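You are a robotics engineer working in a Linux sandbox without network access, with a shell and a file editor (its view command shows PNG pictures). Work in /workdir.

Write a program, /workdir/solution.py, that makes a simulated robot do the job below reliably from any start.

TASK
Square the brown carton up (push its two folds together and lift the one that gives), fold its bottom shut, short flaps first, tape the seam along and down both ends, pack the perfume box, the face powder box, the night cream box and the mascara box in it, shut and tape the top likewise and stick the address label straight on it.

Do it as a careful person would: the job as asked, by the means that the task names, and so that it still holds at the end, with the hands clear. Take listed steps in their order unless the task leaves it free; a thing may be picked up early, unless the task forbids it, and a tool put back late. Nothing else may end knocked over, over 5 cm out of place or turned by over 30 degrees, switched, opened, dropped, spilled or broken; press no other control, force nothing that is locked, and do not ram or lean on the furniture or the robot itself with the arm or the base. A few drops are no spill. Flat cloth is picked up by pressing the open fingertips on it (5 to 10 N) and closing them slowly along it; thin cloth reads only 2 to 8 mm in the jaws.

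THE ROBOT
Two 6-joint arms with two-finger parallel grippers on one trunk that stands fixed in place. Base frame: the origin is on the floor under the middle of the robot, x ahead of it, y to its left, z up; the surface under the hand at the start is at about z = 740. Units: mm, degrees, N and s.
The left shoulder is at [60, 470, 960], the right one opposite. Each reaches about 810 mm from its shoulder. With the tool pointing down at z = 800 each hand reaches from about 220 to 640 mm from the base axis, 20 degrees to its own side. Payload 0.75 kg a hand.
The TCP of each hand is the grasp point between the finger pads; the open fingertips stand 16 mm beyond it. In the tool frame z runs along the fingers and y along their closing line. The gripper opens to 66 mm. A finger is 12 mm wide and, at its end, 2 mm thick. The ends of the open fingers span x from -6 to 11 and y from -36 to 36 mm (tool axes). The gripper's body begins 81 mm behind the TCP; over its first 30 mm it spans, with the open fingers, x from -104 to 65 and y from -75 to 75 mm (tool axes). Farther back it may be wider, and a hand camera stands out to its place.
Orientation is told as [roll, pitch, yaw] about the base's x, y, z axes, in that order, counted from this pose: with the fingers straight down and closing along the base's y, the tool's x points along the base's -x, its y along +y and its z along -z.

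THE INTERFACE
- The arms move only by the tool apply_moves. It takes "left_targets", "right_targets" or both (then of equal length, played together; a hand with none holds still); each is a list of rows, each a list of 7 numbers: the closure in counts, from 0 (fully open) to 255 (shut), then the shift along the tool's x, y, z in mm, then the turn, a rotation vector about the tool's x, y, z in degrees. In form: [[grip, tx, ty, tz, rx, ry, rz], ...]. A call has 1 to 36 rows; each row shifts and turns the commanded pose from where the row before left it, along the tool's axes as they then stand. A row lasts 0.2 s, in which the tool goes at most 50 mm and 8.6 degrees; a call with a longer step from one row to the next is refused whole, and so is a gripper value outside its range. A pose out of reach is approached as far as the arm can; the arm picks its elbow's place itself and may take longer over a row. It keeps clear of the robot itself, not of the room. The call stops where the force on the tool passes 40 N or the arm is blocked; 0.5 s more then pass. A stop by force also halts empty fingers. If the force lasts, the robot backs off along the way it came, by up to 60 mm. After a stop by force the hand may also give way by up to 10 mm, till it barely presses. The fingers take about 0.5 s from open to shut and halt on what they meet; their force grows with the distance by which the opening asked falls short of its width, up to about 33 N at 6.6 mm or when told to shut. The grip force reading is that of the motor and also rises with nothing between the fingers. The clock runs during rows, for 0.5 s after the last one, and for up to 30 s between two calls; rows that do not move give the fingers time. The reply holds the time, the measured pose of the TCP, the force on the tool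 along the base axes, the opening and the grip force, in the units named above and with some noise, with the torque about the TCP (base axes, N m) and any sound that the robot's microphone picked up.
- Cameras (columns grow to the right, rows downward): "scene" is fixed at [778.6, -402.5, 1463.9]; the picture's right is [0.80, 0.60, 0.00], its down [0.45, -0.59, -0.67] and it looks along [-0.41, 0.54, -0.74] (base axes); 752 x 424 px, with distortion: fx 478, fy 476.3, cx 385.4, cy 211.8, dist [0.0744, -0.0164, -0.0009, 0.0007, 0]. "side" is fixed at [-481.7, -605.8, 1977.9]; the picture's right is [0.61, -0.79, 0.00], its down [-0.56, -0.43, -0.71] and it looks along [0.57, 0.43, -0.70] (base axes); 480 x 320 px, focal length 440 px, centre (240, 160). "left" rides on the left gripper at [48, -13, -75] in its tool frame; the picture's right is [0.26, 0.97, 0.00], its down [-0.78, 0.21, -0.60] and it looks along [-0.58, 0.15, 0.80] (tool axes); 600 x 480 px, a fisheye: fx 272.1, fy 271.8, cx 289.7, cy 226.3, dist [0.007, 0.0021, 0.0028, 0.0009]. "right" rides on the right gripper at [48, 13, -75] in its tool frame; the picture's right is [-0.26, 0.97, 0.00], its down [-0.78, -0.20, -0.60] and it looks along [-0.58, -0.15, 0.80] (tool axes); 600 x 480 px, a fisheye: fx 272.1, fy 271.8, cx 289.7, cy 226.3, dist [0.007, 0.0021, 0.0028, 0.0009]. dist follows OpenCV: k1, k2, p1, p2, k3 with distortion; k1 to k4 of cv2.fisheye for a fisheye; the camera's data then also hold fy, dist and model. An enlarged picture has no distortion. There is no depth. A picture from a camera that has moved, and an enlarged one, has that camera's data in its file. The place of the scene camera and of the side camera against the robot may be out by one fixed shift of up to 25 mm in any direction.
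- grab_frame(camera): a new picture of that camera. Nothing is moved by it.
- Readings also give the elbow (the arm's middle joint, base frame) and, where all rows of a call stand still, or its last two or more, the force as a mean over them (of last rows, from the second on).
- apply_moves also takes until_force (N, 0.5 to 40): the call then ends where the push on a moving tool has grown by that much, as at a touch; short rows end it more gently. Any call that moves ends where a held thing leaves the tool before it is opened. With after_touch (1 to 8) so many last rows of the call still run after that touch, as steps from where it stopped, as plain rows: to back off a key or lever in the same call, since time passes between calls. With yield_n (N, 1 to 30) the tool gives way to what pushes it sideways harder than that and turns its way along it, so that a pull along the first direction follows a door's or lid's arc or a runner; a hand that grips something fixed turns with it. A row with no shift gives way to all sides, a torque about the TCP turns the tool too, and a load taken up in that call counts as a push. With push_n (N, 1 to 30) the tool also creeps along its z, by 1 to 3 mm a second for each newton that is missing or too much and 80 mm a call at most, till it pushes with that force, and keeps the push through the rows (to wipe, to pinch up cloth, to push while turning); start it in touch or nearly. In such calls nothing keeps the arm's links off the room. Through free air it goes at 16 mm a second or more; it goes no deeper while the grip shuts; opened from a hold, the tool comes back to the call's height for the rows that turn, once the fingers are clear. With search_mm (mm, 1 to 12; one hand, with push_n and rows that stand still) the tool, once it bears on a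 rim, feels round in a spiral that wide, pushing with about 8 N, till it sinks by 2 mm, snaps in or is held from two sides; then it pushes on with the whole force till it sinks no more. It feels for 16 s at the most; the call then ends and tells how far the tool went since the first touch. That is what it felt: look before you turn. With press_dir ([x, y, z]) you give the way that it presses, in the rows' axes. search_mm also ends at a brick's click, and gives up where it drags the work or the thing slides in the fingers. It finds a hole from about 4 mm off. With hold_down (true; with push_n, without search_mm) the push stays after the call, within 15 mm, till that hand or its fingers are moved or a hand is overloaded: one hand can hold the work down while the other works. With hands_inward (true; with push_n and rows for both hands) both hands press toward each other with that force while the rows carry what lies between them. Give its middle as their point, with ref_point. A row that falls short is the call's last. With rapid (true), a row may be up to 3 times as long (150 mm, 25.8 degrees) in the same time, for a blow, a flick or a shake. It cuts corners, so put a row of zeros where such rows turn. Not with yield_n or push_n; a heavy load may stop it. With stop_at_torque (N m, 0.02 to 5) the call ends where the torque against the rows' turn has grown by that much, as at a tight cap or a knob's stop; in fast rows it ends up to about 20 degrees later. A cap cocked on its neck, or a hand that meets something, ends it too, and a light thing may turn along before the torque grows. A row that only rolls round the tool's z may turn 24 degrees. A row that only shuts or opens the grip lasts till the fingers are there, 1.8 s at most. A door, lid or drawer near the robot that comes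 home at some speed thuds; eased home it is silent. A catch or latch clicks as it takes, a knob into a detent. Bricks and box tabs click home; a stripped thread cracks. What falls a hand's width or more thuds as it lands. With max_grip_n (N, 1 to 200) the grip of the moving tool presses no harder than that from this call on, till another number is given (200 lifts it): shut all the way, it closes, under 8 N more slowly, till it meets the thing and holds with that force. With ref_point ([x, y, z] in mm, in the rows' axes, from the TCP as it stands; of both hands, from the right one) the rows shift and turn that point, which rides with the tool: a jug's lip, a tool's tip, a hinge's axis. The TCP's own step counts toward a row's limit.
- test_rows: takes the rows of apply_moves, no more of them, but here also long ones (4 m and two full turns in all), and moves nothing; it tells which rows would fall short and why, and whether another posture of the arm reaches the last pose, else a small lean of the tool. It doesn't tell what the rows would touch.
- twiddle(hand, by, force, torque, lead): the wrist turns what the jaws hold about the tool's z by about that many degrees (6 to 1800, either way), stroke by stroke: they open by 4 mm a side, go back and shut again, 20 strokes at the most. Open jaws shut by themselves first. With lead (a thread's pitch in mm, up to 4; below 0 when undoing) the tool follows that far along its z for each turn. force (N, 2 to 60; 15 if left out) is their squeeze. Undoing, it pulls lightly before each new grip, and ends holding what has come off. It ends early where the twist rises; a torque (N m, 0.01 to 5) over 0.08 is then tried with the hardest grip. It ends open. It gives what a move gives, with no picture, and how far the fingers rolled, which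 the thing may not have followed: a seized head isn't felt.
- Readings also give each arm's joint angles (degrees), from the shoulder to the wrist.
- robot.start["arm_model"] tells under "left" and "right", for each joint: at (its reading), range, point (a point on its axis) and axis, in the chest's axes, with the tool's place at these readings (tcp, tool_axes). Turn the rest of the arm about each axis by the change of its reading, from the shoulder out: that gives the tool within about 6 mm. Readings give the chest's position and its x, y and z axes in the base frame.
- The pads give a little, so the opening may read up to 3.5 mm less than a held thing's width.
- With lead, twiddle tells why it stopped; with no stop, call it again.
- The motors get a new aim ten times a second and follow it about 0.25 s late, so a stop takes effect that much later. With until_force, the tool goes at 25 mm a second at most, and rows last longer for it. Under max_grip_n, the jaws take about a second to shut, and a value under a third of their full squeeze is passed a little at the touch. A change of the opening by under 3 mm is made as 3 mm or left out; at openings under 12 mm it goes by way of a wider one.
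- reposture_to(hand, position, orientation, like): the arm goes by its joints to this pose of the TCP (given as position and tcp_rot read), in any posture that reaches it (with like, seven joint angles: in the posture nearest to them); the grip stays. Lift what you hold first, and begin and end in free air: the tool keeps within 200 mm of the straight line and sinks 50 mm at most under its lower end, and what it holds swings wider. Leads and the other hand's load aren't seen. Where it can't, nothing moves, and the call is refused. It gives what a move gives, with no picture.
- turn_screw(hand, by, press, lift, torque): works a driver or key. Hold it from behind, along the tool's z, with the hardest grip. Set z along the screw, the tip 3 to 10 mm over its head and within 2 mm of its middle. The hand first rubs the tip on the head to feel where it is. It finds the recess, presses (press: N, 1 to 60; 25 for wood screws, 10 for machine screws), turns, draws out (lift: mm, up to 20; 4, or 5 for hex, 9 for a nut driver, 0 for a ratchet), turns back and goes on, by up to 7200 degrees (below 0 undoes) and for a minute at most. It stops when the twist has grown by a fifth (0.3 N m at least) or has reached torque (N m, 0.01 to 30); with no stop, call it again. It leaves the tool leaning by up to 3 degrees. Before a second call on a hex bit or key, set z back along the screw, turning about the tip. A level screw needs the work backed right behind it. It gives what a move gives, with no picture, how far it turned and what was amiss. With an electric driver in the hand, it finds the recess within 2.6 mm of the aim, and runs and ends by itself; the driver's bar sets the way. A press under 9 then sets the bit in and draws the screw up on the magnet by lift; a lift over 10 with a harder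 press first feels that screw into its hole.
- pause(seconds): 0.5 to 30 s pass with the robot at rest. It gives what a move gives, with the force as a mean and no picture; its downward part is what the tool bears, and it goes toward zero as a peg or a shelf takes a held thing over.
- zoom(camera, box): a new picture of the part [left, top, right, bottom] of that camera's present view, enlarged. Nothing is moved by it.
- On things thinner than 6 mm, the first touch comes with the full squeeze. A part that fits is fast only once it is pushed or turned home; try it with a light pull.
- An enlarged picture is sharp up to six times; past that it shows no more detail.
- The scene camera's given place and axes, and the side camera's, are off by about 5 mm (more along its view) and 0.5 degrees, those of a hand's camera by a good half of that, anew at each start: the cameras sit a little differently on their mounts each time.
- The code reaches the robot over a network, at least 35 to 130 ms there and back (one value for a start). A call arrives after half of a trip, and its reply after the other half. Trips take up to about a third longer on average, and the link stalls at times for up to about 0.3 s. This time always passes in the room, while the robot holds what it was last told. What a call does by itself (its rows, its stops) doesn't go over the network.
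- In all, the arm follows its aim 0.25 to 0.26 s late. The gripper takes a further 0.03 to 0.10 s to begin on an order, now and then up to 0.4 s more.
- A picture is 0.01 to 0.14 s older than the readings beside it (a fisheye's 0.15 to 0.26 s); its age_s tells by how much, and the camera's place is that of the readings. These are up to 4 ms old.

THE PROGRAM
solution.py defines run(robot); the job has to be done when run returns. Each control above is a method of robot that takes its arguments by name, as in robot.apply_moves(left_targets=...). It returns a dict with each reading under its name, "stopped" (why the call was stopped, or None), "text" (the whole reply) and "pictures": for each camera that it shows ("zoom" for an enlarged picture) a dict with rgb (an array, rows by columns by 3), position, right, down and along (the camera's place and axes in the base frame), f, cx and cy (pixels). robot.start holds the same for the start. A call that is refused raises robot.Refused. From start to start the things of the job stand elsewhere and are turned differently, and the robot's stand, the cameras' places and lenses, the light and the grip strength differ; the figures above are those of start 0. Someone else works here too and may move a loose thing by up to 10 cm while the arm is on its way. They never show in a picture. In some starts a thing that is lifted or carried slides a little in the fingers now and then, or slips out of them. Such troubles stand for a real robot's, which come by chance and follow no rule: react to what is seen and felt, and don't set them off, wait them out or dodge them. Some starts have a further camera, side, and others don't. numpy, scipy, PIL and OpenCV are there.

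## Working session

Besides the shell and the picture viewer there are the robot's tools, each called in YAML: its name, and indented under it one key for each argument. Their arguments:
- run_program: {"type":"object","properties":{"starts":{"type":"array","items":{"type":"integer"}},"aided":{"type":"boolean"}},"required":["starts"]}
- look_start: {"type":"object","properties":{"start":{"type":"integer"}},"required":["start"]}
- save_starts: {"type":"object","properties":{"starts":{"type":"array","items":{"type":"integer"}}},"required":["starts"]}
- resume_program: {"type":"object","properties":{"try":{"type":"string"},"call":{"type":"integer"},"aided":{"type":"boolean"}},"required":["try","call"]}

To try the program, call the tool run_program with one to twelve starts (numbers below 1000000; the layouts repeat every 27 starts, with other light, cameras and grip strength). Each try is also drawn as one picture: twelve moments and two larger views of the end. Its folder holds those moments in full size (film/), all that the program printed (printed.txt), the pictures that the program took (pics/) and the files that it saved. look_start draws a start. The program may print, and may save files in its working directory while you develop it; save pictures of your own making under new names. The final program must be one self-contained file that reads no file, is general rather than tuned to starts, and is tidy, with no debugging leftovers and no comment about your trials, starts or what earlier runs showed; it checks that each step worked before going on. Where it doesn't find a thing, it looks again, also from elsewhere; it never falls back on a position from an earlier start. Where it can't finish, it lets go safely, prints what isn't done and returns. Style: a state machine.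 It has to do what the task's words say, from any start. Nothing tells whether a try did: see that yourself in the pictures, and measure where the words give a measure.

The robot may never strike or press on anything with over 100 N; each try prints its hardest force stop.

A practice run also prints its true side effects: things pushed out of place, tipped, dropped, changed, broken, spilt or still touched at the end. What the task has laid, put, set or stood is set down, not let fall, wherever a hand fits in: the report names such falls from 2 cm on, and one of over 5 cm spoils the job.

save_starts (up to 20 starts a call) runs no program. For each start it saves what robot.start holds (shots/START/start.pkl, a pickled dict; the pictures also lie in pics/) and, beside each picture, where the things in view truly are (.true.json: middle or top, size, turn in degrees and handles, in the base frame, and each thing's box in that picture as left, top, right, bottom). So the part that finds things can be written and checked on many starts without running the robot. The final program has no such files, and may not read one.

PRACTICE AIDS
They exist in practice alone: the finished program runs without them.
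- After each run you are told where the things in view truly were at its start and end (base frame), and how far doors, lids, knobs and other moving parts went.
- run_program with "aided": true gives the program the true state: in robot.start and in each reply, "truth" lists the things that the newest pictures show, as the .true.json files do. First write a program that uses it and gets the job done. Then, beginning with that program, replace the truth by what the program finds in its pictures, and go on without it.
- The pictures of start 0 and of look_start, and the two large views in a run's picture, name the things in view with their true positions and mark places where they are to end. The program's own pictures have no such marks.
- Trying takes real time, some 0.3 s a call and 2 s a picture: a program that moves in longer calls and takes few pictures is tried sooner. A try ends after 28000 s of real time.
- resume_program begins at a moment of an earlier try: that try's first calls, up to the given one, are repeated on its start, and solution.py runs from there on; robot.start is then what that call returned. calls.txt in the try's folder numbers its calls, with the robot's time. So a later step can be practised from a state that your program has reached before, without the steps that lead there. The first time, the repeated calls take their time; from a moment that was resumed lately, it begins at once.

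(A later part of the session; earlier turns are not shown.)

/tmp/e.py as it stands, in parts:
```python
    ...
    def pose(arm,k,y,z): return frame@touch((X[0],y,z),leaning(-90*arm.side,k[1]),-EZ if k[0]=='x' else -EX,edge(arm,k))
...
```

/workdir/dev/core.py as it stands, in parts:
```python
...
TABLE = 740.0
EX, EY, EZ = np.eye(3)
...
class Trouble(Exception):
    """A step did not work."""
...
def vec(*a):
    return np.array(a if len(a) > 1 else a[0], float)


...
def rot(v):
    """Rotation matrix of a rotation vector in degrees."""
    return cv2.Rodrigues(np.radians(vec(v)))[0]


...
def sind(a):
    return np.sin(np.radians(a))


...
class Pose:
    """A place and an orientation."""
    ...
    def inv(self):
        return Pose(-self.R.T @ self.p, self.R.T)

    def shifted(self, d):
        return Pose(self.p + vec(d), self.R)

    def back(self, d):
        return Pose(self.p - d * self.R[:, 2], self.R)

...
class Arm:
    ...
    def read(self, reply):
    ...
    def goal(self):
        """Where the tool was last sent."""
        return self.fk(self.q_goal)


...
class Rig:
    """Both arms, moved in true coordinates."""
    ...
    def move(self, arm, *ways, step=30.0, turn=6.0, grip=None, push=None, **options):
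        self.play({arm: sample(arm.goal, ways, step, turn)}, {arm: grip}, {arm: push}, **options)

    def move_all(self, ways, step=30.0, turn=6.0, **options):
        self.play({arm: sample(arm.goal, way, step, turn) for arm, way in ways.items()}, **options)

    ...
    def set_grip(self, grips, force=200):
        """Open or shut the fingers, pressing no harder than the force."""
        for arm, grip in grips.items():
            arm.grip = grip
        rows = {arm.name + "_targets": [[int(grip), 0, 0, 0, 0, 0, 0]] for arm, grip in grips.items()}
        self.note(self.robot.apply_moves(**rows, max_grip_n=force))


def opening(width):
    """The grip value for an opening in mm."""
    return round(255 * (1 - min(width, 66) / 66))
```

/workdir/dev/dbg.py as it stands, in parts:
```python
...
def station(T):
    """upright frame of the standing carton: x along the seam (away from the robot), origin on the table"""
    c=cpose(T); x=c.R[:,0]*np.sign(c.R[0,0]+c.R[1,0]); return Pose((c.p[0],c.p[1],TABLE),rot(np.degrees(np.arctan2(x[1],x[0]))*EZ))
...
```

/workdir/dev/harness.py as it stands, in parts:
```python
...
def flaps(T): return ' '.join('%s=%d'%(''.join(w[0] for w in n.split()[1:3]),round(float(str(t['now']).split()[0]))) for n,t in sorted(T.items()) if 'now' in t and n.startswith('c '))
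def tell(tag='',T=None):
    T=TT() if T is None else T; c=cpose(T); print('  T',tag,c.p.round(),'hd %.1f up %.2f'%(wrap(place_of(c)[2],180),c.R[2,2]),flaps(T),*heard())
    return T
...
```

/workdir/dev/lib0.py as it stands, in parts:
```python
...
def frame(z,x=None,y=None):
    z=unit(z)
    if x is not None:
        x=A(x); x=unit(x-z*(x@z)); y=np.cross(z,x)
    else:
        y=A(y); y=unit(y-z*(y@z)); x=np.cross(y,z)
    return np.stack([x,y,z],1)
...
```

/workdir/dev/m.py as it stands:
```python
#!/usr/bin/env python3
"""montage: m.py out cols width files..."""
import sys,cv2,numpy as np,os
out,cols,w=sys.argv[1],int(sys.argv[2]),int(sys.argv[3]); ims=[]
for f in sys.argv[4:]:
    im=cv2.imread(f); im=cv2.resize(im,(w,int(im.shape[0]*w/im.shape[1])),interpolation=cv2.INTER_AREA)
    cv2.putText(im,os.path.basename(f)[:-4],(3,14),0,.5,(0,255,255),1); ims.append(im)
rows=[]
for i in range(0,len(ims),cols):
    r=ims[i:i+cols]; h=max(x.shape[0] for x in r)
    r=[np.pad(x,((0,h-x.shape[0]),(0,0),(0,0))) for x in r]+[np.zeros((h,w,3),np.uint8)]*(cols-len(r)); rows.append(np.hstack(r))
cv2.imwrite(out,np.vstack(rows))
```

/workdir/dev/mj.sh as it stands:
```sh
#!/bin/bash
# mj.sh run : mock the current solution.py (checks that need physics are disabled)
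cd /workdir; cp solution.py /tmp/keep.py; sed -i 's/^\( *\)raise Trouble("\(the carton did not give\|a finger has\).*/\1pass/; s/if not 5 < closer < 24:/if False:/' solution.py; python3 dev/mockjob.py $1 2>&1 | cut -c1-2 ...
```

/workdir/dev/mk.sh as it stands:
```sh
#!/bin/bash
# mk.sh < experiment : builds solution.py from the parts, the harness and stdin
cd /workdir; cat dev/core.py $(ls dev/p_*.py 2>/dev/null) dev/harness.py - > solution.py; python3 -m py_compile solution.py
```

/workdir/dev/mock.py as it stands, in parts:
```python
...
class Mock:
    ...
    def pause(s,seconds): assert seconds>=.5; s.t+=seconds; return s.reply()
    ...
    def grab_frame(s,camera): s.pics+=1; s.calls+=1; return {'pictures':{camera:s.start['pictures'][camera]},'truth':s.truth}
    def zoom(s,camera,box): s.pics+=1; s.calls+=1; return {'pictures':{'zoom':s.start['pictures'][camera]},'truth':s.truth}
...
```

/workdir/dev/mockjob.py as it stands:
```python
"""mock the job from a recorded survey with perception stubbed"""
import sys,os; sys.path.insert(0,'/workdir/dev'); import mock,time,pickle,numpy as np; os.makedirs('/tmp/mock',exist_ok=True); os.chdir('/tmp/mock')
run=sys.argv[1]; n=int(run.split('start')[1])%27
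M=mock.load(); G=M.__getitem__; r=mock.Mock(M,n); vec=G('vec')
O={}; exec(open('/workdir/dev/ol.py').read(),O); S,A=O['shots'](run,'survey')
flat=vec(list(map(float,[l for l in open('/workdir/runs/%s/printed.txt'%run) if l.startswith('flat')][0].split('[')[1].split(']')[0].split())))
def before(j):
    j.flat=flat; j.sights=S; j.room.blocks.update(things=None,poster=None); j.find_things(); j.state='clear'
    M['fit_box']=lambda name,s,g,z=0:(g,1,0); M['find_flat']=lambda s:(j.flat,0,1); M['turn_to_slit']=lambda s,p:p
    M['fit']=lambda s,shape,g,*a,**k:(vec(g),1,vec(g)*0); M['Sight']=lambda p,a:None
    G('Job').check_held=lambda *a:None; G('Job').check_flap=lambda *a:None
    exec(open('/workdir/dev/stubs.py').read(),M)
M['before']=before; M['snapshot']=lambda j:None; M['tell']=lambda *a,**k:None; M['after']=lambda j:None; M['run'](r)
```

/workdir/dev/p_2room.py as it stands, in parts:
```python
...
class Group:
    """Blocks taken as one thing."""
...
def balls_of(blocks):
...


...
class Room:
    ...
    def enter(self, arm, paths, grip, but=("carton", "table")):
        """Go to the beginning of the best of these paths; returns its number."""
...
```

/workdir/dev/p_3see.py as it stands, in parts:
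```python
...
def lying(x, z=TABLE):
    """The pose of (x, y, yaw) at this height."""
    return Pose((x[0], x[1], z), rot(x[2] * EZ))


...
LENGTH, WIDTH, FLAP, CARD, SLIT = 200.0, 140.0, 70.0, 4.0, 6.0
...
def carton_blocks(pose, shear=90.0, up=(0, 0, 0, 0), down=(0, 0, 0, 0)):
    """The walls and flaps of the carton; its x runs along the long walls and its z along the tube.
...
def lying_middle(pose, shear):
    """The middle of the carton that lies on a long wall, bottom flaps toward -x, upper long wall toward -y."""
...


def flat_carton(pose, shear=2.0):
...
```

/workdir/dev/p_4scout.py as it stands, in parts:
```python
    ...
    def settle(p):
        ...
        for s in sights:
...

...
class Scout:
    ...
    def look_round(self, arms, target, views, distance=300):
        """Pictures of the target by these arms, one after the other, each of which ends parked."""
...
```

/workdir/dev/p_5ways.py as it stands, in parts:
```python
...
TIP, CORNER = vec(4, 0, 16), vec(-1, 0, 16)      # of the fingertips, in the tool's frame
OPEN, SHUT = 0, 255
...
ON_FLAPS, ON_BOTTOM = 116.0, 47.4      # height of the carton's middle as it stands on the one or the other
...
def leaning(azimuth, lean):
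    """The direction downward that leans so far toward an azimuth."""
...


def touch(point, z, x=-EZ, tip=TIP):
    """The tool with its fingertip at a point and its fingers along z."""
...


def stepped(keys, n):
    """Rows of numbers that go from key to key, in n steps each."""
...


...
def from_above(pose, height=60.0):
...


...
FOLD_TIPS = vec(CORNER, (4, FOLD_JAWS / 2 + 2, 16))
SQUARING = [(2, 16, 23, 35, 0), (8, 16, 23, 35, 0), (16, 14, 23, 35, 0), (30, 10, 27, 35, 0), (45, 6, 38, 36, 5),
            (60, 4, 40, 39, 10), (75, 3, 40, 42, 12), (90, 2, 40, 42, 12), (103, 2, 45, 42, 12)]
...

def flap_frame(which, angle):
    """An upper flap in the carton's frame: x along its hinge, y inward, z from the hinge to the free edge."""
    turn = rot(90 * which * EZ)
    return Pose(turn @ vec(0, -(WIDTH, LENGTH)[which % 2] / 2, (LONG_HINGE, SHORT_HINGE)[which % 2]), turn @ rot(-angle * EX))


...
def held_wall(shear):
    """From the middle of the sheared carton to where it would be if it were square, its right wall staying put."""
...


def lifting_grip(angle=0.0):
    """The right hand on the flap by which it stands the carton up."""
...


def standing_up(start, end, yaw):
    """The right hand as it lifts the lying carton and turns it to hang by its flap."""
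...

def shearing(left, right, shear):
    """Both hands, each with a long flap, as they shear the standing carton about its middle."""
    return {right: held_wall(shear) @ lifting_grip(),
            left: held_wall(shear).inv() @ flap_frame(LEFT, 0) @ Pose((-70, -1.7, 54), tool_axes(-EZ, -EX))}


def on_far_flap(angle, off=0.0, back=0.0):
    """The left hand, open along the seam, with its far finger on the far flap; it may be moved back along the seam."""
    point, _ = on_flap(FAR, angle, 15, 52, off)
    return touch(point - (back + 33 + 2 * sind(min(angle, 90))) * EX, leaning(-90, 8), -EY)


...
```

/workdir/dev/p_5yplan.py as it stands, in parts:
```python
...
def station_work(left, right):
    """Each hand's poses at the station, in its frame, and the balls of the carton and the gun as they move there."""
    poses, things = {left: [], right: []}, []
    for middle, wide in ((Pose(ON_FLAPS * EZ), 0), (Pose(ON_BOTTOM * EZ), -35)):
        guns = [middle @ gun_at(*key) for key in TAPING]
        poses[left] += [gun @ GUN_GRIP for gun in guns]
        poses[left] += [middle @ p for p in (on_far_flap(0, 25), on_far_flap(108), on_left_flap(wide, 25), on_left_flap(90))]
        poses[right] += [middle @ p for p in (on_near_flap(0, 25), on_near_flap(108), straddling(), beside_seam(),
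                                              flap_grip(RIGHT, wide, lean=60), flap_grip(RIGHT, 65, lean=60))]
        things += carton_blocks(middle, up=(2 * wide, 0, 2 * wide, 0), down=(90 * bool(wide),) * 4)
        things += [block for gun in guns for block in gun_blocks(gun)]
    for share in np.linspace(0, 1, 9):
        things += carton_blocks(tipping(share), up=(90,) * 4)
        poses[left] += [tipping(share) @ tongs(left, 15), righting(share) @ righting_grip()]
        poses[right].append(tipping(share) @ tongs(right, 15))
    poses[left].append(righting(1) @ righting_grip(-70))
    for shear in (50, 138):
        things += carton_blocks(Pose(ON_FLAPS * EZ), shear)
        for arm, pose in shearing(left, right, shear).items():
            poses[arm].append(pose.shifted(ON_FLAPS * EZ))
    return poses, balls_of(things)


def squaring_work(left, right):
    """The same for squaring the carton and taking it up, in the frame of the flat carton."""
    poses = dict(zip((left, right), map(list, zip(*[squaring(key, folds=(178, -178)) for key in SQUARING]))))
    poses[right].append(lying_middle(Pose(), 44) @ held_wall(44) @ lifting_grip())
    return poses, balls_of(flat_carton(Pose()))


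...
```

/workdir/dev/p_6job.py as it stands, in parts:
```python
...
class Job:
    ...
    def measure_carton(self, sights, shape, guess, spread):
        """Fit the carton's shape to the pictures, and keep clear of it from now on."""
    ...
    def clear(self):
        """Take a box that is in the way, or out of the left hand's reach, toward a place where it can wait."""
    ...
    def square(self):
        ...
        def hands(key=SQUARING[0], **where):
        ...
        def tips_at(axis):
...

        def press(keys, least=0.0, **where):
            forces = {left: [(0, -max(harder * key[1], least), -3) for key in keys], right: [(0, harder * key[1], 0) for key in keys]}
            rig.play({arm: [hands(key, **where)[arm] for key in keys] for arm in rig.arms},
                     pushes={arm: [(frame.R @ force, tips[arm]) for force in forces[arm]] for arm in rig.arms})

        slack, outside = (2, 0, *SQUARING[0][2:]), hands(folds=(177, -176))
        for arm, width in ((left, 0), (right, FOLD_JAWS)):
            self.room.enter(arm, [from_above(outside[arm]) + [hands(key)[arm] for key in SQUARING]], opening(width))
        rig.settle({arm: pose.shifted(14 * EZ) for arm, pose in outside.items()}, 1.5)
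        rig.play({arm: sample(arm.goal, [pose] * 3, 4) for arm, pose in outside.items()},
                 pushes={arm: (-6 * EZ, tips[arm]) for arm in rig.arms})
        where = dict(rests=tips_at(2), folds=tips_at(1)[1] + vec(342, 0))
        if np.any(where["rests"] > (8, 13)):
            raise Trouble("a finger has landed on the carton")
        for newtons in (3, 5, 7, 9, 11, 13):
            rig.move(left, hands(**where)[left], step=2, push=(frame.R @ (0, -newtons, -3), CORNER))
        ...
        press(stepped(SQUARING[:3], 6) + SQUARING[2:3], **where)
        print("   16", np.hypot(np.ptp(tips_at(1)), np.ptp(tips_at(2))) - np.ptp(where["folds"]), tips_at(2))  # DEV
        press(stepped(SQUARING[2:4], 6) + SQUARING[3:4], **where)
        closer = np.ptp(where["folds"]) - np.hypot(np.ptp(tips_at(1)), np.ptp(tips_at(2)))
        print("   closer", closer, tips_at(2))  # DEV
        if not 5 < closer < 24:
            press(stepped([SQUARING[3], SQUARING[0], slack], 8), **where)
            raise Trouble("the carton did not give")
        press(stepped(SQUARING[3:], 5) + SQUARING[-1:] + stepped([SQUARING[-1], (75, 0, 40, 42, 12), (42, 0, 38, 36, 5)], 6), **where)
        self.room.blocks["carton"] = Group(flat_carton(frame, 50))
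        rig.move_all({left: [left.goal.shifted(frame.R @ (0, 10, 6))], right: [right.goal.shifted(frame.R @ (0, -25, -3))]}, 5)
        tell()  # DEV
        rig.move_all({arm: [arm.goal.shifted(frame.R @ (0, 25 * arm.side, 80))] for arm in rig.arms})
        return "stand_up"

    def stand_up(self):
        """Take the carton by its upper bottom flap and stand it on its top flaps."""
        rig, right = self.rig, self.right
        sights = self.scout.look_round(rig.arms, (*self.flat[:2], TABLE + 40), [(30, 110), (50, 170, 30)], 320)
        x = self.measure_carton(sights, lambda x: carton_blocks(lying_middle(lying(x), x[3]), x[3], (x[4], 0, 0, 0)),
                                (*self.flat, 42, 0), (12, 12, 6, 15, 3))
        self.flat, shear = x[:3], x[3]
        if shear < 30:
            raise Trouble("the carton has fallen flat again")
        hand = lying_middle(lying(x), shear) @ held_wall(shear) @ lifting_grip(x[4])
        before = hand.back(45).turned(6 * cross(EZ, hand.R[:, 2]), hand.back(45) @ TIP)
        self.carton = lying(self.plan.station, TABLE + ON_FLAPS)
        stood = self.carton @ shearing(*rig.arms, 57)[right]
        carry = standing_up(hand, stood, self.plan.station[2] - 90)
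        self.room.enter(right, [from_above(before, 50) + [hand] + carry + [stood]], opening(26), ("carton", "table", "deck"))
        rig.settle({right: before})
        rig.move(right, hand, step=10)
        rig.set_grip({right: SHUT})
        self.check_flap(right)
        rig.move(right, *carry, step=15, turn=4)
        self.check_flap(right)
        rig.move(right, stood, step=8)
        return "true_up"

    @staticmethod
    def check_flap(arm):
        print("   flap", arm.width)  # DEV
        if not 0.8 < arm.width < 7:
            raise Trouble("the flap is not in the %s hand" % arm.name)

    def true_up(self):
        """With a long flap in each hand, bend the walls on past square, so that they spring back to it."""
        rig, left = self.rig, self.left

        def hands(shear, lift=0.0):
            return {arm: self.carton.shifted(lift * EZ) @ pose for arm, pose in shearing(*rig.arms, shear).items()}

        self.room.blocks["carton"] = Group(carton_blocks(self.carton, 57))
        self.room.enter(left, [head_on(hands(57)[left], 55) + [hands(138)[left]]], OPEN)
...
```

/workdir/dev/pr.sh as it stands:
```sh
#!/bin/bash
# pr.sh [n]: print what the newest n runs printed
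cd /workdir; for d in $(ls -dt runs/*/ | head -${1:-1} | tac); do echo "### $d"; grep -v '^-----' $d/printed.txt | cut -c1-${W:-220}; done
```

resume_program:
  try: "087_start6"
  call: 312
  aided: true

```text
start 6: the program ran to its end; ended at 617 s after 41 calls; force stops 0; side effects: none; picture: runs/090_start6/film.png
truly, at the start (base frame, mm): brown carton middle [414.0, 111.0, 742.0], turned -11.0 degrees; perfume box middle [448.0, 323.0, 757.0], turned 32.0 degrees; brown carton inside top [406.0, 72.0, 813.0], turned -11.0 degrees; face powder box middle [319.0, -188.0, 752.0], turned -19.0 degrees; night cream box middle [650.0, 291.0, 758.0], turned -28.0 degrees; mascara box middle [366.0, -92.0, 751.0], turned 139.0 degrees; address label middle [512.0, -186.0, 815.0], turned -61.0 degrees; brown carton left top flap middle [400.0, 193.0, 748.0], turned to 0.0 degrees (shut 90.0, open 0.0); brown carton front top flap middle [430.0, 191.0, 742.0], turned to 0.0 degrees (shut 90.0, open 0.0); brown carton left wall middle [385.0, 117.0, 748.0], turned to 2.0 degrees (shut 90.0, open 0.0); brown carton left bottom flap middle [369.0, 41.0, 748.0], turned to 0.0 degrees (shut 90.0, open 0.0); brown carton front bottom flap middle [398.0, 31.0, 742.0], turned to 0.0 degrees (shut 90.0, open 0.0); brown carton back top flap middle [567.0, 163.0, 751.0], turned to 0.0 degrees (shut 90.0, open 0.0); brown carton back wall middle [551.0, 83.0, 751.0], turned to 178.0 degrees (shut 90.0, open 0.0); brown carton back bottom flap middle [535.0, 4.0, 751.0], turned to 0.0 degrees (shut 90.0, open 0.0); red tape gun middle [507.0, 484.0, 769.0], turned 6.0 degrees
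truly, at the end (base frame, mm): brown carton middle [395.0, 90.0, 742.0], turned -74.0 degrees; perfume box middle [415.0, 573.0, 757.0], turned 65.0 degrees; brown carton inside top [356.0, 80.0, 813.0], turned -74.0 degrees; face powder box middle [310.0, 311.0, 752.0], turned 120.0 degrees; night cream box middle [388.0, 361.0, 758.0], turned 21.0 degrees; mascara box middle [312.0, 513.0, 751.0], turned -161.0 degrees; address label middle [512.0, -187.0, 815.0], turned -61.0 degrees; brown carton back wall middle [424.0, -15.0, 833.0], turned to 141.5 degrees (shut 90.0, open 0.0); brown carton right wall middle [437.0, -60.0, 786.0], turned to 38.5 degrees (shut 90.0, open 0.0); brown carton left top flap middle [457.0, 156.0, 789.0], turned to 0.0 degrees (shut 90.0, open 0.0); brown carton back bottom flap middle [346.0, -37.0, 832.0], turned to 0.5 degrees (shut 90.0, open 0.0); brown carton back top flap middle [502.0, 7.0, 832.0], turned to 0.8 degrees (shut 90.0, open 0.0); brown carton right bottom flap middle [362.0, -81.0, 786.0], turned to -0.1 degrees (shut 90.0, open 0.0); brown carton right top flap middle [511.0, -39.0, 786.0], turned to 0.0 degrees (shut 90.0, open 0.0); label feeder middle [567.0, -156.0, 777.0], turned -61.0 degrees; brown carton left wall middle [382.0, 135.0, 789.0], turned to 38.5 degrees (shut 90.0, open 0.0)
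truly, parts that move: brown carton left top flap turns from 90 (shut) to 0 (open) degrees: 0 at the start, 0 to 0.3 on the way, 0 at the end; brown carton front top flap turns from 90 (shut) to 0 (open) degrees: 0 at the start, 0 to 0.5 on the way, 0.5 at the end; brown carton left wall turns from 90 (shut) to 0 (open) degrees: 2 at the start, 2 to 52.7 on the way, 38.5 at the end; brown carton left bottom flap turns from 90 (shut) to 0 (open) degrees: 0 at the start, 0 to 0.3 on the way, 0.3 at the end; brown carton front bottom flap turns from 90 (shut) to 0 (open) degrees: 0 at the start, 0 to 0 on the way, 0 at the end; brown carton back top flap turns from 90 (shut) to 0 (open) degrees: 0 at the start, -0.1 to 0.8 on the way, 0.8 at the end; brown carton back wall turns from 90 (shut) to 0 (open) degrees: 178 at the start, 127.3 to 178 on the way, 141.5 at the end; brown carton back bottom flap turns from 90 (shut) to 0 (open) degrees: 0 at the start, 0 to 0.5 on the way, 0.5 at the end
rray([  1., 165.,   7.]), array([-0., -1.,  4.])) (array([  -4., -167.,   85.]), array([ 6.,  4., -2.]))
  T  [436.  79. 784.] hd -82.8 up -0.00 bb=0 bt=1 bw=145 ft=0 lt=0 lw=35 rb=0 rt=0 rw=35
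  T  [427.  74. 787.] hd -83.0 up -0.07 bt=1 bw=145 ft=0 lt=0 lw=35 rb=0 rt=0 rw=35
  T  [411.  29. 785.] hd -74.3 up -0.03 bb=0 bt=1 bw=142 lt=0 lw=38 rb=0 rt=0 rw=38
== end at stand_up (call 351, 616 s)
------------------------------------------------------------------------------------------------------------------------------------------------------------------------------------------------------------------------------------------------------------------------------------------------------------------------------------------------------------------------------------------------------------------------------------------------------------------------------------------------------------------------------------------------------------------------------------------------------------------------------------------------------------------------------------------------------------------------------------------------------------------------------------------------------------------------------------------------------------------------------------------------------------------------------------------------------------------------------------------------------------------------------------------------------------------------------------------------------------------------------------------------------------------------------------------------------------------------------------------------------------------------------------------------------------------------------------------------------------------------------------------------------------------------------------------------------------------------------------------------------------------------------------------------------------------------------------------------------------------------------------------------------------------------------------------------------------------------------------------------------------------------------------------------------------------------------------------------------------------------------------------------------------------------------------------------------------------------------------------------------------------------------------------------------------------------------------------------------------------------------------------------------------------------------------
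```

```bash
cd /workdir; W=200 dev/pr.sh 1 | tail -13; python3 dev/m.py /tmp/a.png 4 450 $(ls runs/090_start6/pics/*zoom*.png | tail -4)
```

```text
   16 -1.934440497471428 [ 4.5 36. ]
   closer 9.381604965465215 [ 5.3 71.1]
    (array([  1., 165.,   7.]), array([1., 0., 6.])) (array([  10., -145.,   95.]), array([ 4., -1.,  3.]))
  T  [467. 101. 789.] hd 89.7 up 0.00 bt=1 bw=140 ft=0 lb=0 lt=0 lw=40 rb=0 rt=0 rw=40
    (array([  1., 165.,   7.]), array([3., 2., 5.])) (array([   3., -153.,   86.]), array([ 6.,  3., -2.]))
  T  [463.  98. 784.] hd 88.1 up 0.00 bt=1 bw=145 ft=0 lb=0 lt=0 lw=35 rb=0 rt=0 rw=35
    (array([  1., 165.,   7.]), array([-0., -1.,  4.])) (array([  -3., -158.,   85.]), array([ 6.,  3., -2.]))
  T  [451.  93. 784.] hd -89.8 up -0.00 bt=1 bw=145 ft=0 lb=0 lt=0 lw=35 rb=0 rt=0 rw=35
    (array([  1., 165.,   7.]), array([-0., -1.,  4.])) (array([  -4., -167.,   85.]), array([ 6.,  4., -2.]))
  T  [436.  79. 784.] hd -82.8 up -0.00 bb=0 bt=1 bw=145 ft=0 lt=0 lw=35 rb=0 rt=0 rw=35
  T  [427.  74. 787.] hd -83.0 up -0.07 bt=1 bw=145 ft=0 lt=0 lw=35 rb=0 rt=0 rw=35
  T  [411.  29. 785.] hd -74.3 up -0.03 bb=0 bt=1 bw=142 lt=0 lw=38 rb=0 rt=0 rw=38
== end at stand_up (call 351, 616 s)
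```

View /tmp/a.png

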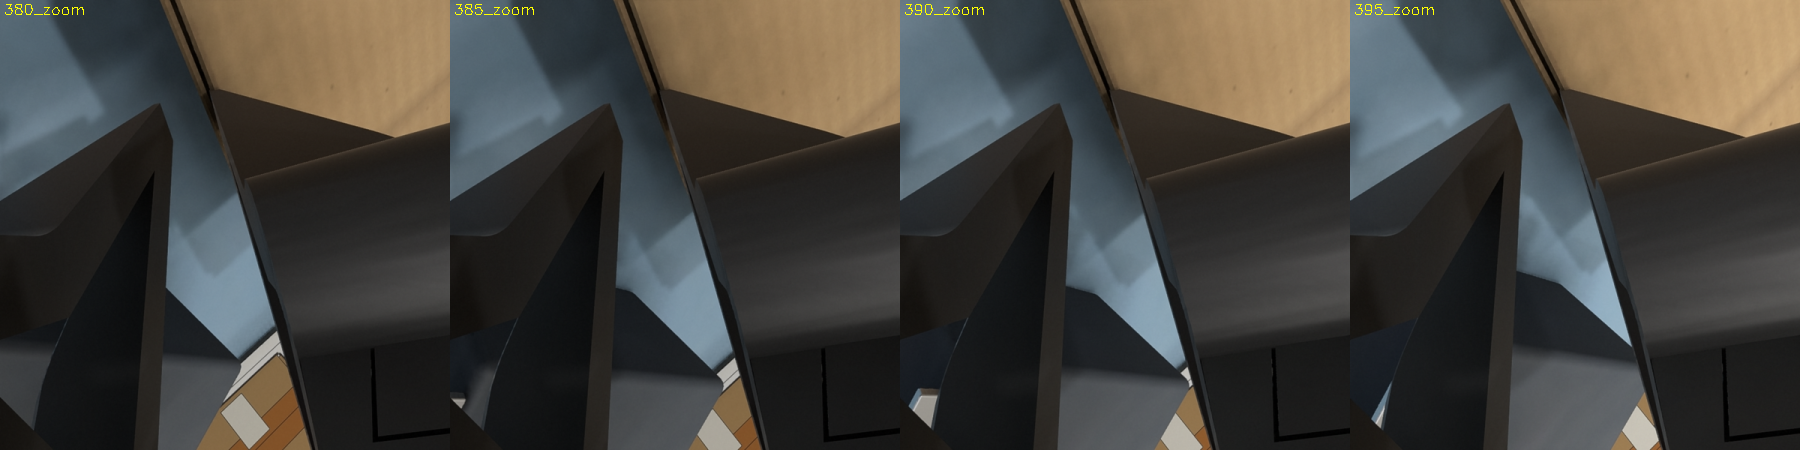

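```bash
cd /workdir; python3 - <<'EOF'
s=open('dev/p_6job.py').read()
a=s.index("        rig.move_all({left: [left.goal.shifted(frame.R @ (0, 10, 6))]")
b=s.index('        return "stand_up"')
s=s[:a]+"""        top = tips_at(2)[1]      # the right fingertip sticks in the fold, so the left one holds the carton down
        rig.move(left, *[frame @ touch((0, y, z), leaning(-90, 25), tip=CORNER)
                         for y, z in ((178, 20), (130, top + 25), (0, top + 20))], step=20)
        rig.move(left, frame @ touch((0, 0, top - 4), leaning(-90, 25), tip=CORNER), step=5, push=(-EZ, CORNER))
        rig.move(right, right.goal.shifted(frame.R @ (0, -8, 30)), step=5)
        tell()  # DEV
        rig.move_all({arm: [arm.goal.shifted(frame.R @ (0, 10 * arm.side, d)) for d in (25, 60)] for arm in rig.arms}, 12)
"""+s[b:]
s=s.replace("""        rig.settle({right: before})
        rig.move(right, hand, step=10)
""","""        rig.settle({right: before})
        DEV.pause(seconds=.5); DEV.grab_frame(camera='right'); tell('before')  # DEV
        rig.move(right, hand, step=10)
        DEV.pause(seconds=.5); DEV.grab_frame(camera='right'); tell('at')  # DEV
""")
open('dev/p_6job.py','w').write(s)
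EOF
(echo "END='fold_short_flaps'"; cat dev/std.txt) | dev/mk.sh; dev/mj.sh 073_start6 2>&1 | tail -4 | cut -c1-150
```

```text
== true_up (call 196, 377 s)
   enter left 0 [  34.   25.   65.   -0.   91. -122.] [  44.   20.   83.   -0.   77. -112.] 191
== end at fold_short_flaps (call 204, 398 s)
------------------------------------------------------------------------------------------------------------------------------------------------------
```

resume_program:
  try: "087_start6"
  call: 312
  aided: true

```text
start 6: the program ran to its end; ended at 650 s after 40 calls; force stops 0; side effects: none; picture: runs/091_start6/film.png
truly, at the start (base frame, mm): brown carton middle [414.0, 111.0, 742.0], turned -11.0 degrees; perfume box middle [448.0, 323.0, 757.0], turned 32.0 degrees; brown carton inside top [406.0, 72.0, 813.0], turned -11.0 degrees; face powder box middle [319.0, -188.0, 752.0], turned -19.0 degrees; night cream box middle [650.0, 291.0, 758.0], turned -28.0 degrees; mascara box middle [366.0, -92.0, 751.0], turned 139.0 degrees; address label middle [512.0, -186.0, 815.0], turned -61.0 degrees; brown carton left top flap middle [400.0, 193.0, 748.0], turned to 0.0 degrees (shut 90.0, open 0.0); brown carton front top flap middle [430.0, 191.0, 742.0], turned to 0.0 degrees (shut 90.0, open 0.0); brown carton left wall middle [385.0, 117.0, 748.0], turned to 2.0 degrees (shut 90.0, open 0.0); brown carton left bottom flap middle [369.0, 41.0, 748.0], turned to 0.0 degrees (shut 90.0, open 0.0); brown carton front bottom flap middle [398.0, 31.0, 742.0], turned to 0.0 degrees (shut 90.0, open 0.0); brown carton back top flap middle [567.0, 163.0, 751.0], turned to 0.0 degrees (shut 90.0, open 0.0); brown carton back wall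 middle [551.0, 83.0, 751.0], turned to 178.0 degrees (shut 90.0, open 0.0); brown carton back bottom flap middle [535.0, 4.0, 751.0], turned to 0.0 degrees (shut 90.0, open 0.0); red tape gun middle [507.0, 484.0, 769.0], turned 6.0 degrees
truly, at the end (base frame, mm): brown carton middle [426.0, 162.0, 742.0], turned -82.0 degrees; perfume box middle [415.0, 573.0, 757.0], turned 65.0 degrees; brown carton inside top [387.0, 156.0, 813.0], turned -82.0 degrees; face powder box middle [310.0, 311.0, 752.0], turned 120.0 degrees; night cream box middle [388.0, 361.0, 758.0], turned 21.0 degrees; mascara box middle [312.0, 513.0, 751.0], turned -161.0 degrees; address label middle [512.0, -187.0, 815.0], turned -61.0 degrees; purple sponge pack middle [355.0, -360.0, 785.0], turned -90.0 degrees; hook rack sign middle [395.0, -575.0, 766.0], turned -90.0 degrees; pink sponge pack middle [455.0, -360.0, 785.0], turned -90.0 degrees; red tape gun middle [507.0, 484.0, 769.0], turned 6.0 degrees; notched bar middle [330.0, -575.0, 749.0], turned -90.0 degrees; orange sponge pack middle [555.0, -360.0, 785.0], turned -90.0 degrees; hook rack base middle [515.0, -575.0, 751.0], turned -90.0 degrees; brown carton left wall middle [421.0, 200.0, 777.0], turned to 26.9 degrees (shut 90.0, open 0.0)
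truly, parts that move: brown carton left top flap turns from 90 (shut) to 0 (open) degrees: 0 at the start, 0 to 0.3 on the way, 0.2 at the end; brown carton front top flap turns from 90 (shut) to 0 (open) degrees: 0 at the start, 0 to 1.1 on the way, 1.1 at the end; brown carton left wall turns from 90 (shut) to 0 (open) degrees: 2 at the start, 2 to 53.7 on the way, 26.9 at the end; brown carton left bottom flap turns from 90 (shut) to 0 (open) degrees: 0 at the start, 0 to 0.3 on the way, 0.3 at the end; brown carton front bottom flap turns from 90 (shut) to 0 (open) degrees: 0 at the start, 0 to 1.2 on the way, 1.2 at the end; brown carton back top flap turns from 90 (shut) to 0 (open) degrees: 0 at the start, -0.1 to 0 on the way, -0.1 at the end; brown carton back wall turns from 90 (shut) to 0 (open) degrees: 178 at the start, 126.4 to 178 on the way, 153.1 at the end; brown carton back bottom flap turns from 90 (shut) to 0 (open) degrees: 0 at the start, 0 to 0.5 on the way, 0.5 at the end
 72. ]
  T  [435.  95. 775.] hd -79.1 up 0.01 bb=0 bt=0 bw=153 ft=1 lt=0 lw=27 rb=0 rt=0 rw=27
  T  [435.  95. 775.] hd -79.1 up 0.01 bb=0 bt=0 bw=153 ft=1 lt=0 lw=27 rb=0 rt=0 rw=27
== stand_up (call 331, 612 s)
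   carton [434.5  89.1   8.6  27.    0.9] 0.99 [0.3 0.3 0.1 0.2 0.8]
stand_up: the carton has fallen flat again
  T  [0. 0. 0.] hd 0.0 up 1.00 lw=27
== end at stand_up (call 350, 650 s)
------------------------------------------------------------------------------------------------------------------------------------------------------------------------------------------------------------------------------------------------------------------------------------------------------------------------------------------------------------------------------------------------------------------------------------------------------------------------------------------------------------------------------------------------------------------------------------------------------------------------------------------------------------------------------------------------------------------------------------------------------------------------------------------------------------------------------------------------------------------------------------------------------------------------------------------------------------------------------------------------------------------------------------------------------------------------------------------------------------------------------------------------------------------------------------------------------------------------------------------------------------------------------------------------------------------------------------------------------------------------------------------------------------------------------------------------------------------------------------------------------------------------------------------------------------------------------------------------------------------------------------------------------------------------------------------------------------------------------------------------------------------------------------------------------------------------------------------------------------------------------------------------------------------------------------------------------------------------------------------------------------------------------------------------------------------------------------------------------------------------------------------------------------------------------------
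```

```bash
cd /workdir; cat > /tmp/e.txt <<'EOF'
END='stand_up'
def before(j):
    j.troubles.clear()
    play=Rig.play; fr=lying(j.flat)
    def show():
        DEV.pause(seconds=.5); print('   ',*[((fr.inv()@a.pose@tip).round(),a.force.round()) for a,tip in zip(j.rig.arms,FOLD_TIPS)]); DEV.zoom(camera='right',box=[250,150,370,250])
    def p(self,tracks,grips=None,pushes=None,free=False,**o):
        n=max(len(t) for t in tracks.values())
        if len(tracks)==2 and pushes and n>30 and isinstance(pushes[j.left],list):
            for i in range(0,25,5):
                play(self,{a:t[i:i+5] for a,t in tracks.items()},grips,{a:t[i:i+5] for a,t in pushes.items()},free,**o)
                if i in (5,15,20): show()
            tell()
            for k in range(3):
                self.move(j.right,j.right.goal.shifted(fr.R@(0,-1,8)),step=3,push=(fr.R@(0,2,0),FOLD_TIPS[1])); show(); tell()
            raise KeyError
        else:
            play(self,tracks,grips,pushes,free,**o)
            if len(tracks)==2 and pushes and isinstance(pushes[j.left],list) and n!=13: show()
    Rig.play=p
EOF
dev/mk.sh < /tmp/e.txt
```

```text
(no output)
```

resume_program:
  try: "087_start6"
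  call: 312
  aided: true

```text
start 6: the program ran to its end; ended at 616 s after 45 calls; force stops 0; side effects: pc carton right is still touched; pc carton back is still touched; pc carton left is still touched; picture: runs/092_start6/film.png
truly, at the start (base frame, mm): brown carton middle [414.0, 111.0, 742.0], turned -11.0 degrees; perfume box middle [448.0, 323.0, 757.0], turned 32.0 degrees; brown carton inside top [406.0, 72.0, 813.0], turned -11.0 degrees; face powder box middle [319.0, -188.0, 752.0], turned -19.0 degrees; night cream box middle [650.0, 291.0, 758.0], turned -28.0 degrees; mascara box middle [366.0, -92.0, 751.0], turned 139.0 degrees; address label middle [512.0, -186.0, 815.0], turned -61.0 degrees; brown carton left top flap middle [400.0, 193.0, 748.0], turned to 0.0 degrees (shut 90.0, open 0.0); brown carton front top flap middle [430.0, 191.0, 742.0], turned to 0.0 degrees (shut 90.0, open 0.0); brown carton left wall middle [385.0, 117.0, 748.0], turned to 2.0 degrees (shut 90.0, open 0.0); brown carton left bottom flap middle [369.0, 41.0, 748.0], turned to 0.0 degrees (shut 90.0, open 0.0); brown carton front bottom flap middle [398.0, 31.0, 742.0], turned to 0.0 degrees (shut 90.0, open 0.0); brown carton back top flap middle [567.0, 163.0, 751.0], turned to 0.0 degrees (shut 90.0, open 0.0); brown carton back wall middle [551.0, 83.0, 751.0], turned to 178.0 degrees (shut 90.0, open 0.0); brown carton back bottom flap middle [535.0, 4.0, 751.0], turned to 0.0 degrees (shut 90.0, open 0.0); red tape gun middle [507.0, 484.0, 769.0], turned 6.0 degrees
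truly, at the end (base frame, mm): brown carton middle [463.0, 147.0, 743.0], turned -89.0 degrees; perfume box middle [415.0, 573.0, 757.0], turned 65.0 degrees; brown carton inside top [424.0, 147.0, 815.0], turned -89.0 degrees; face powder box middle [310.0, 311.0, 752.0], turned 120.0 degrees; night cream box middle [388.0, 361.0, 758.0], turned 21.0 degrees; mascara box middle [312.0, 513.0, 751.0], turned -161.0 degrees; address label middle [512.0, -187.0, 815.0], turned -61.0 degrees; brown carton left wall middle [461.0, 264.0, 812.0], turned to 102.4 degrees (shut 90.0, open 0.0); brown carton left top flap middle [538.0, 266.0, 811.0], turned to 0.3 degrees (shut 90.0, open 0.0); brown carton right wall middle [465.0, 61.0, 814.0], turned to 102.4 degrees (shut 90.0, open 0.0); brown carton right top flap middle [543.0, 63.0, 813.0], turned to 0.2 degrees (shut 90.0, open 0.0); brown carton right bottom flap middle [388.0, 59.0, 814.0], turned to -0.1 degrees (shut 90.0, open 0.0); brown carton back wall middle [463.0, 178.0, 883.0], turned to 77.6 degrees (shut 90.0, open 0.0); brown carton left bottom flap middle [383.0, 262.0, 813.0], turned to 0.3 degrees (shut 90.0, open 0.0); brown carton front top flap middle [544.0, 149.0, 742.0], turned to 0.5 degrees (shut 90.0, open 0.0); brown carton back top flap middle [545.0, 180.0, 882.0], turned to -0.0 degrees (shut 90.0, open 0.0)
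truly, parts that move: brown carton left top flap turns from 90 (shut) to 0 (open) degrees: 0 at the start, 0 to 0.3 on the way, 0.3 at the end; brown carton front top flap turns from 90 (shut) to 0 (open) degrees: 0 at the start, 0 to 0.5 on the way, 0.5 at the end; brown carton left wall turns from 90 (shut) to 0 (open) degrees: 2 at the start, 2 to 105.8 on the way, 102.4 at the end; brown carton left bottom flap turns from 90 (shut) to 0 (open) degrees: 0 at the start, 0 to 0.3 on the way, 0.3 at the end; brown carton front bottom flap turns from 90 (shut) to 0 (open) degrees: 0 at the start, 0 to 0 on the way, 0 at the end; brown carton back top flap turns from 90 (shut) to 0 (open) degrees: 0 at the start, -0.1 to 0 on the way, -0 at the end; brown carton back wall turns from 90 (shut) to 0 (open) degrees: 178 at the start, 74.2 to 178 on the way, 77.6 at the end; brown carton back bottom flap turns from 90 (shut) to 0 (open) degrees: 0 at the start, 0 to 0.5 on the way, 0.5 at the end
QUARING[-1:] + stepped([SQUARING[-1], (75, 0, 40, 42, 12), (42, 0, 38, 36, 5)], 6), **where)
  File "solution.py", line 1701, in press
    rig.play({arm: [hands(key, **where)[arm] for key in keys] for arm in rig.arms},
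             pushes={arm: [(frame.R @ force, tips[arm]) for force in forces[arm]] for arm in rig.arms})
  File "solution.py", line 1909, in p
    raise KeyError
KeyError
 call 355
------------------------------------------------------------------------------------------------------------------------------------------------------------------------------------------------------------------------------------------------------------------------------------------------------------------------------------------------------------------------------------------------------------------------------------------------------------------------------------------------------------------------------------------------------------------------------------------------------------------------------------------------------------------------------------------------------------------------------------------------------------------------------------------------------------------------------------------------------------------------------------------------------------------------------------------------------------------------------------------------------------------------------------------------------------------------------------------------------------------------------------------------------------------------------------------------------------------------------------------------------------------------------------------------------------------------------------------------------------------------------------------------------------------------------------------------------------------------------------------------------------------------------------------------------------------------------------------------------------------------------------------------------------------------------------------------------------------------------------------------------------------------------------------------------------------------------------------------------------------------------------------------------------------------------------------------------------------------------------------------------------------------------------------------------------------------------------------------------------------------------------------------------------------------------------
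```

```bash
cd /workdir; W=200 dev/pr.sh 1 | head -22 | tail -18; python3 dev/m.py /tmp/a.png 5 340 $(ls runs/092_start6/pics/*zoom*.png | tail -10)
```

```text
   enter right 0 [34. 36. 93. 47. 37.  5.] [46. 53. 50. 34. 47. 35.] -1
    (array([  4., 163.,   5.]), array([-4., 16., 14.])) (array([  -1., -178.,    9.]), array([ 4., -4., -0.]))
   met 11 {'rests': array([4. , 8.4]), 'folds': array([ 162.3, -179.7])} [ 162.7 -177.9] [4.6 9.2]
   16 -1.6867389629602485 [ 4.6 36.6]
    (array([  2., 163.,   5.]), array([3., 9., 4.])) (array([   6., -163.,   71.]), array([ -1., -11.,   1.]))
   closer 8.544355074140867 [ 5.4 70.8]
    (array([  1., 165.,   7.]), array([0., 4., 6.])) (array([   9., -109.,  126.]), array([-5., -9.,  8.]))
    (array([  1., 165.,   7.]), array([1., 2., 8.])) (array([  1., -40., 144.]), array([-4., -5.,  6.]))
    (array([ -1., 163.,   8.]), array([-4.,  2.,  8.])) (array([ -2.,  -9., 140.]), array([-5., -4.,  5.]))
  T  [466. 167. 814.] hd -89.1 up -0.00 bt=0 bw=74 ft=0 lb=0 lt=0 lw=106 rb=0 rt=0 rw=106
    (array([ -1., 163.,   8.]), array([-4.,  3.,  7.])) (array([ -3., -12., 141.]), array([3., 2., 0.]))
  T  [465. 165. 811.] hd -88.4 up 0.00 bt=0 bw=76 ft=0 lb=0 lt=0 lw=104 rb=0 rt=0 rw=104
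    (array([ -1., 163.,   8.]), array([-4.,  2.,  7.])) (array([ -2., -14., 141.]), array([ 1.,  1., -1.]))
  T  [465. 164. 812.] hd -88.4 up 0.00 bt=0 bw=77 ft=0 lb=0 lt=0 lw=103 rb=0 rt=0 rw=103
    (array([ -1., 162.,   8.]), array([-4.,  2.,  7.])) (array([ -3., -16., 143.]), array([ 2., -0., -2.]))
  T  [463. 162. 813.] hd -88.7 up -0.01 bt=0 bw=78 ft=0 lb=0 lt=0 lw=102 rb=0 rt=0 rw=102

    if hasattr(JOB,'advance'): JOB.advance()
```

View /tmp/a.png

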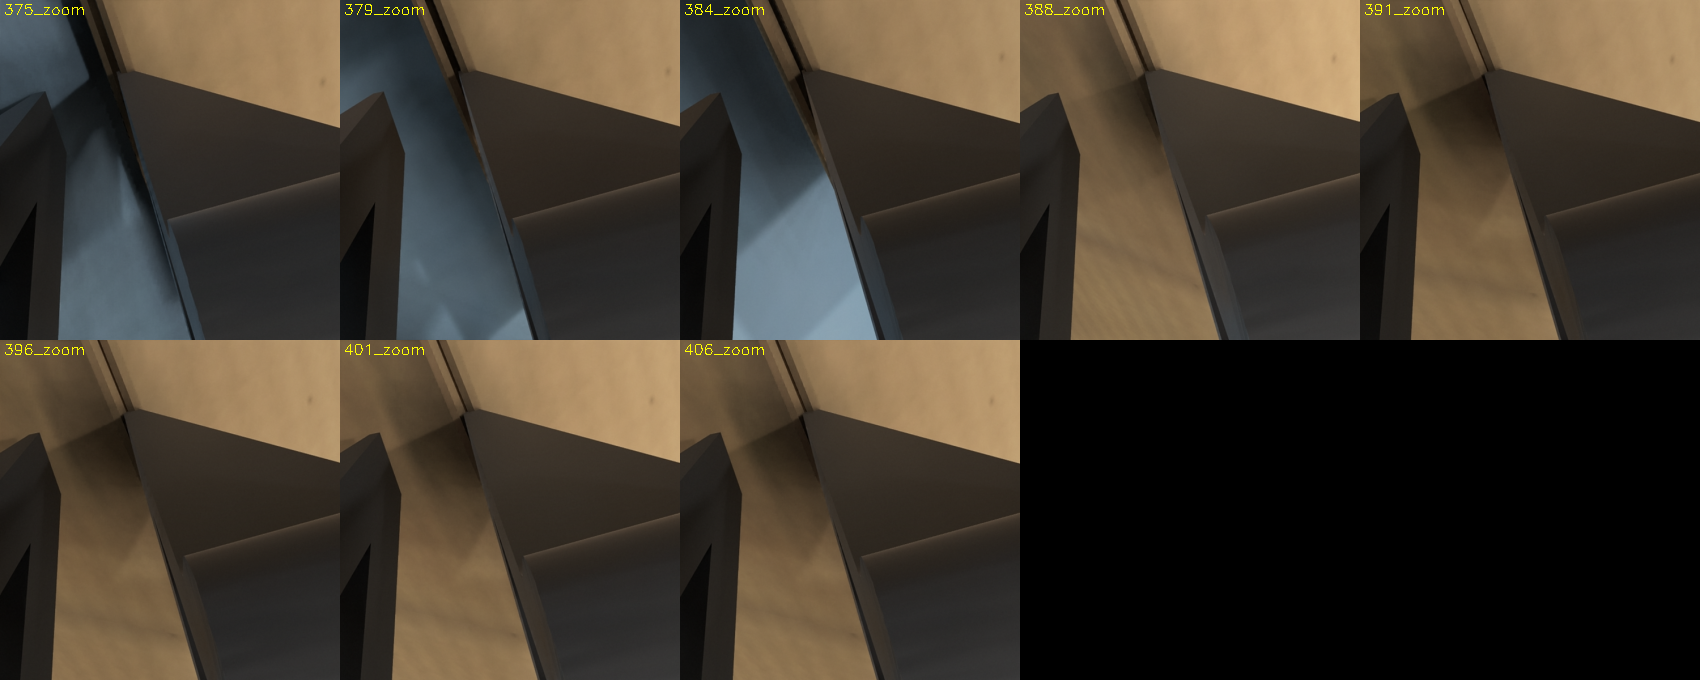

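```bash
cd /workdir; python3 - <<'EOF'
s=open('dev/p_5ways.py').read()
a=s.index("SQUARING = ["); b=s.index("def flap_frame")
s=s[:a]+'''SQUARING = [(2, 16, 0, 23, 35, 0), (8, 16, 0, 23, 35, 0), (16, 14, 0, 23, 35, 0), (30, 10, 0, 27, 35, 0), (45, 6, 0, 38, 36, 0),
            (60, 4, 1, 40, 39, 0), (75, 3, 3, 40, 42, 0), (90, 2, 5, 42, 42, 0), (104, 2, 7, 45, 42, 0)]
OVERBENDING = [SQUARING[-1], (120, 1, 7, 45, 46, 0), (137, 0, 6, 45, 50, 0), (137, 0, 6, 45, 50, 0), (118, 0, 2, 45, 46, 0),
               (100, 0, 0, 45, 42, 10), (85, 0, 0, 45, 42, 35)]
"""Shear, push along and down, lean of the left and of the right hand, and how far the right finger is off its fold."""


def squaring(key, rests=(4.3, 9.2), folds=(170, -170)):
    """Both hands at the flat carton, as the right one lifts its fold; they began at these heights and places."""
    shear, _, _, lean_left, lean_right, off = key
    lifted = rot(-shear * EX) @ vec(0, -WIDTH - off, 0) - rot(-2 * EX) @ vec(0, -WIDTH, 0)
    return (touch((0, folds[0], rests[0] + 10 * (sind(lean_left) - sind(23))), leaning(-90, lean_left), -EZ, FOLD_TIPS[0]),
            touch((0, folds[1], rests[1]) + lifted, leaning(90, lean_right), -EX, FOLD_TIPS[1]))


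'''+s[b:]
a=s.index("def shearing"); b=s.index("def on_far_flap")
s=s[:a]+s[b:]
open('dev/p_5ways.py','w').write(s)

s=open('dev/p_5yplan.py').read()
a=s.index("    for shear in (50, 138):"); b=s.index("    return poses, balls_of(things)")
s=s[:a]+"    poses[right].append(lifting_grip().shifted(ON_FLAPS * EZ))\n"+s[b:]
s=s.replace("""for key in SQUARING]))))
    poses[right].append(lying_middle(Pose(), 44) @ held_wall(44) @ lifting_grip())
    return poses, balls_of(flat_carton(Pose()))""","""for key in SQUARING + OVERBENDING]))))
    poses[right].append(lying_middle(Pose(), 90) @ lifting_grip())
    return poses, balls_of(flat_carton(Pose()) + flat_carton(Pose(), 135))""")
open('dev/p_5yplan.py','w').write(s)

s=open('dev/p_6job.py').read()
s=s.replace("""        def press(keys, least=0.0, **where):
            forces = {left: [(0, -max(harder * key[1], least), -3) for key in keys], right: [(0, harder * key[1], 0) for key in keys]}
            rig.play({arm: [hands(key, **where)[arm] for key in keys] for arm in rig.arms},
                     pushes={arm: [(frame.R @ force, tips[arm]) for force in forces[arm]] for arm in rig.arms})
""","""        def press(keys, least=0.0, arms=rig.arms, **where):
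            forces = {left: [(0, -max(harder * key[1], least), -3) for key in keys],
                      right: [(0, harder * key[1], -key[2]) for key in keys]}
            rig.play({arm: [hands(key, **where)[arm] for key in keys] for arm in arms},
                     pushes={arm: [(frame.R @ force, tips[arm]) for force in forces[arm]] for arm in arms})
""")
s=s.replace("[hands(key)[arm] for key in SQUARING]]","[hands(key)[arm] for key in SQUARING + OVERBENDING]]")
a=s.index("        press(stepped(SQUARING[3:], 5)"); b=s.index('        return "stand_up"')
s=s[:a]+"""        press(stepped(SQUARING[3:], 5) + SQUARING[-1:], **where)
        print("   top", tips_at(1), tips_at(2)); tell()  # DEV
        rig.move(left, *[left.goal.shifted(frame.R @ (0, y, z)) for y, z in ((12, 8), (110, 130))], step=12)
        tell()  # DEV
        press(stepped(OVERBENDING[:4], 5), arms=[right], **where)
        print("   over", tips_at(1), tips_at(2)); tell()  # DEV
        press(stepped(OVERBENDING[3:], 5), arms=[right], **where)
        self.room.blocks["carton"] = Group(flat_carton(frame, 86))
"""+s[b:]
a=s.index("    def stand_up"); 
s=s[:a]+'''    def stand_up(self):
        """Take the carton by its upper bottom flap and stand it on its top flaps."""
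        rig, right = self.rig, self.right
        sights = self.scout.look_round(rig.arms, lying(self.flat) @ vec(0, 70, 70), [(30, 110), (50, 170, 30)], 320)
        x = self.measure_carton(sights, lambda x: carton_blocks(lying_middle(lying(x), x[3]), x[3], (x[4], 0, 0, 0)),
                                (*self.flat, 85, 0), (12, 12, 6, 15, 3))
        self.flat, shear = x[:3], x[3]
        if shear < 75:
            raise Trouble("the carton has not stayed square")
        hand = lying_middle(lying(x), shear) @ held_wall(shear) @ lifting_grip(x[4])
        before = hand.back(45)
        self.carton = lying(self.plan.station, TABLE + ON_FLAPS)
        stood = self.carton @ lifting_grip()
        carry = standing_up(hand, stood, self.plan.station[2] - 90)
        self.room.enter(right, [from_above(before, 50) + [hand] + carry + [stood]], opening(36), ("carton", "table", "deck"))
        rig.settle({right: before})
        DEV.pause(seconds=.5); DEV.grab_frame(camera='right'); tell('before')  # DEV
        rig.move(right, hand, step=10)
        DEV.pause(seconds=.5); DEV.grab_frame(camera='right'); tell('at')  # DEV
        rig.set_grip({right: SHUT})
        self.check_flap(right)
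        rig.move(right, *carry, step=15, turn=4)
        self.check_flap(right)
        tell('hanging')  # DEV
        rig.move(right, stood, step=8)
        tell('stood')  # DEV
        rig.set_grip({right: opening(24)})
        rig.move(right, stood.back(20), stood.back(20).shifted(50 * EZ), step=15)
        self.room.blocks["carton"] = Group(carton_blocks(self.carton))
        self.flaps = np.zeros(4)
        return "fold_short_flaps"

    @staticmethod
    def check_flap(arm):
        print("   flap", arm.width)  # DEV
        if not 0.8 < arm.width < 7:
            raise Trouble("the flap is not in the %s hand" % arm.name)
'''
open('dev/p_6job.py','w').write(s)
EOF
(echo "END='fold_short_flaps'"; cat dev/std.txt) | dev/mk.sh; for s in 6 12; do dev/mj.sh 073_start$s 2>&1 | grep -E 'best|enter|==|Error|:' | tail -12 | cut -c1-150; done
```

```text
Still running in the background as job /tmp/bash_jobs.1000/0e628d9c07ae (pid 13044).
```

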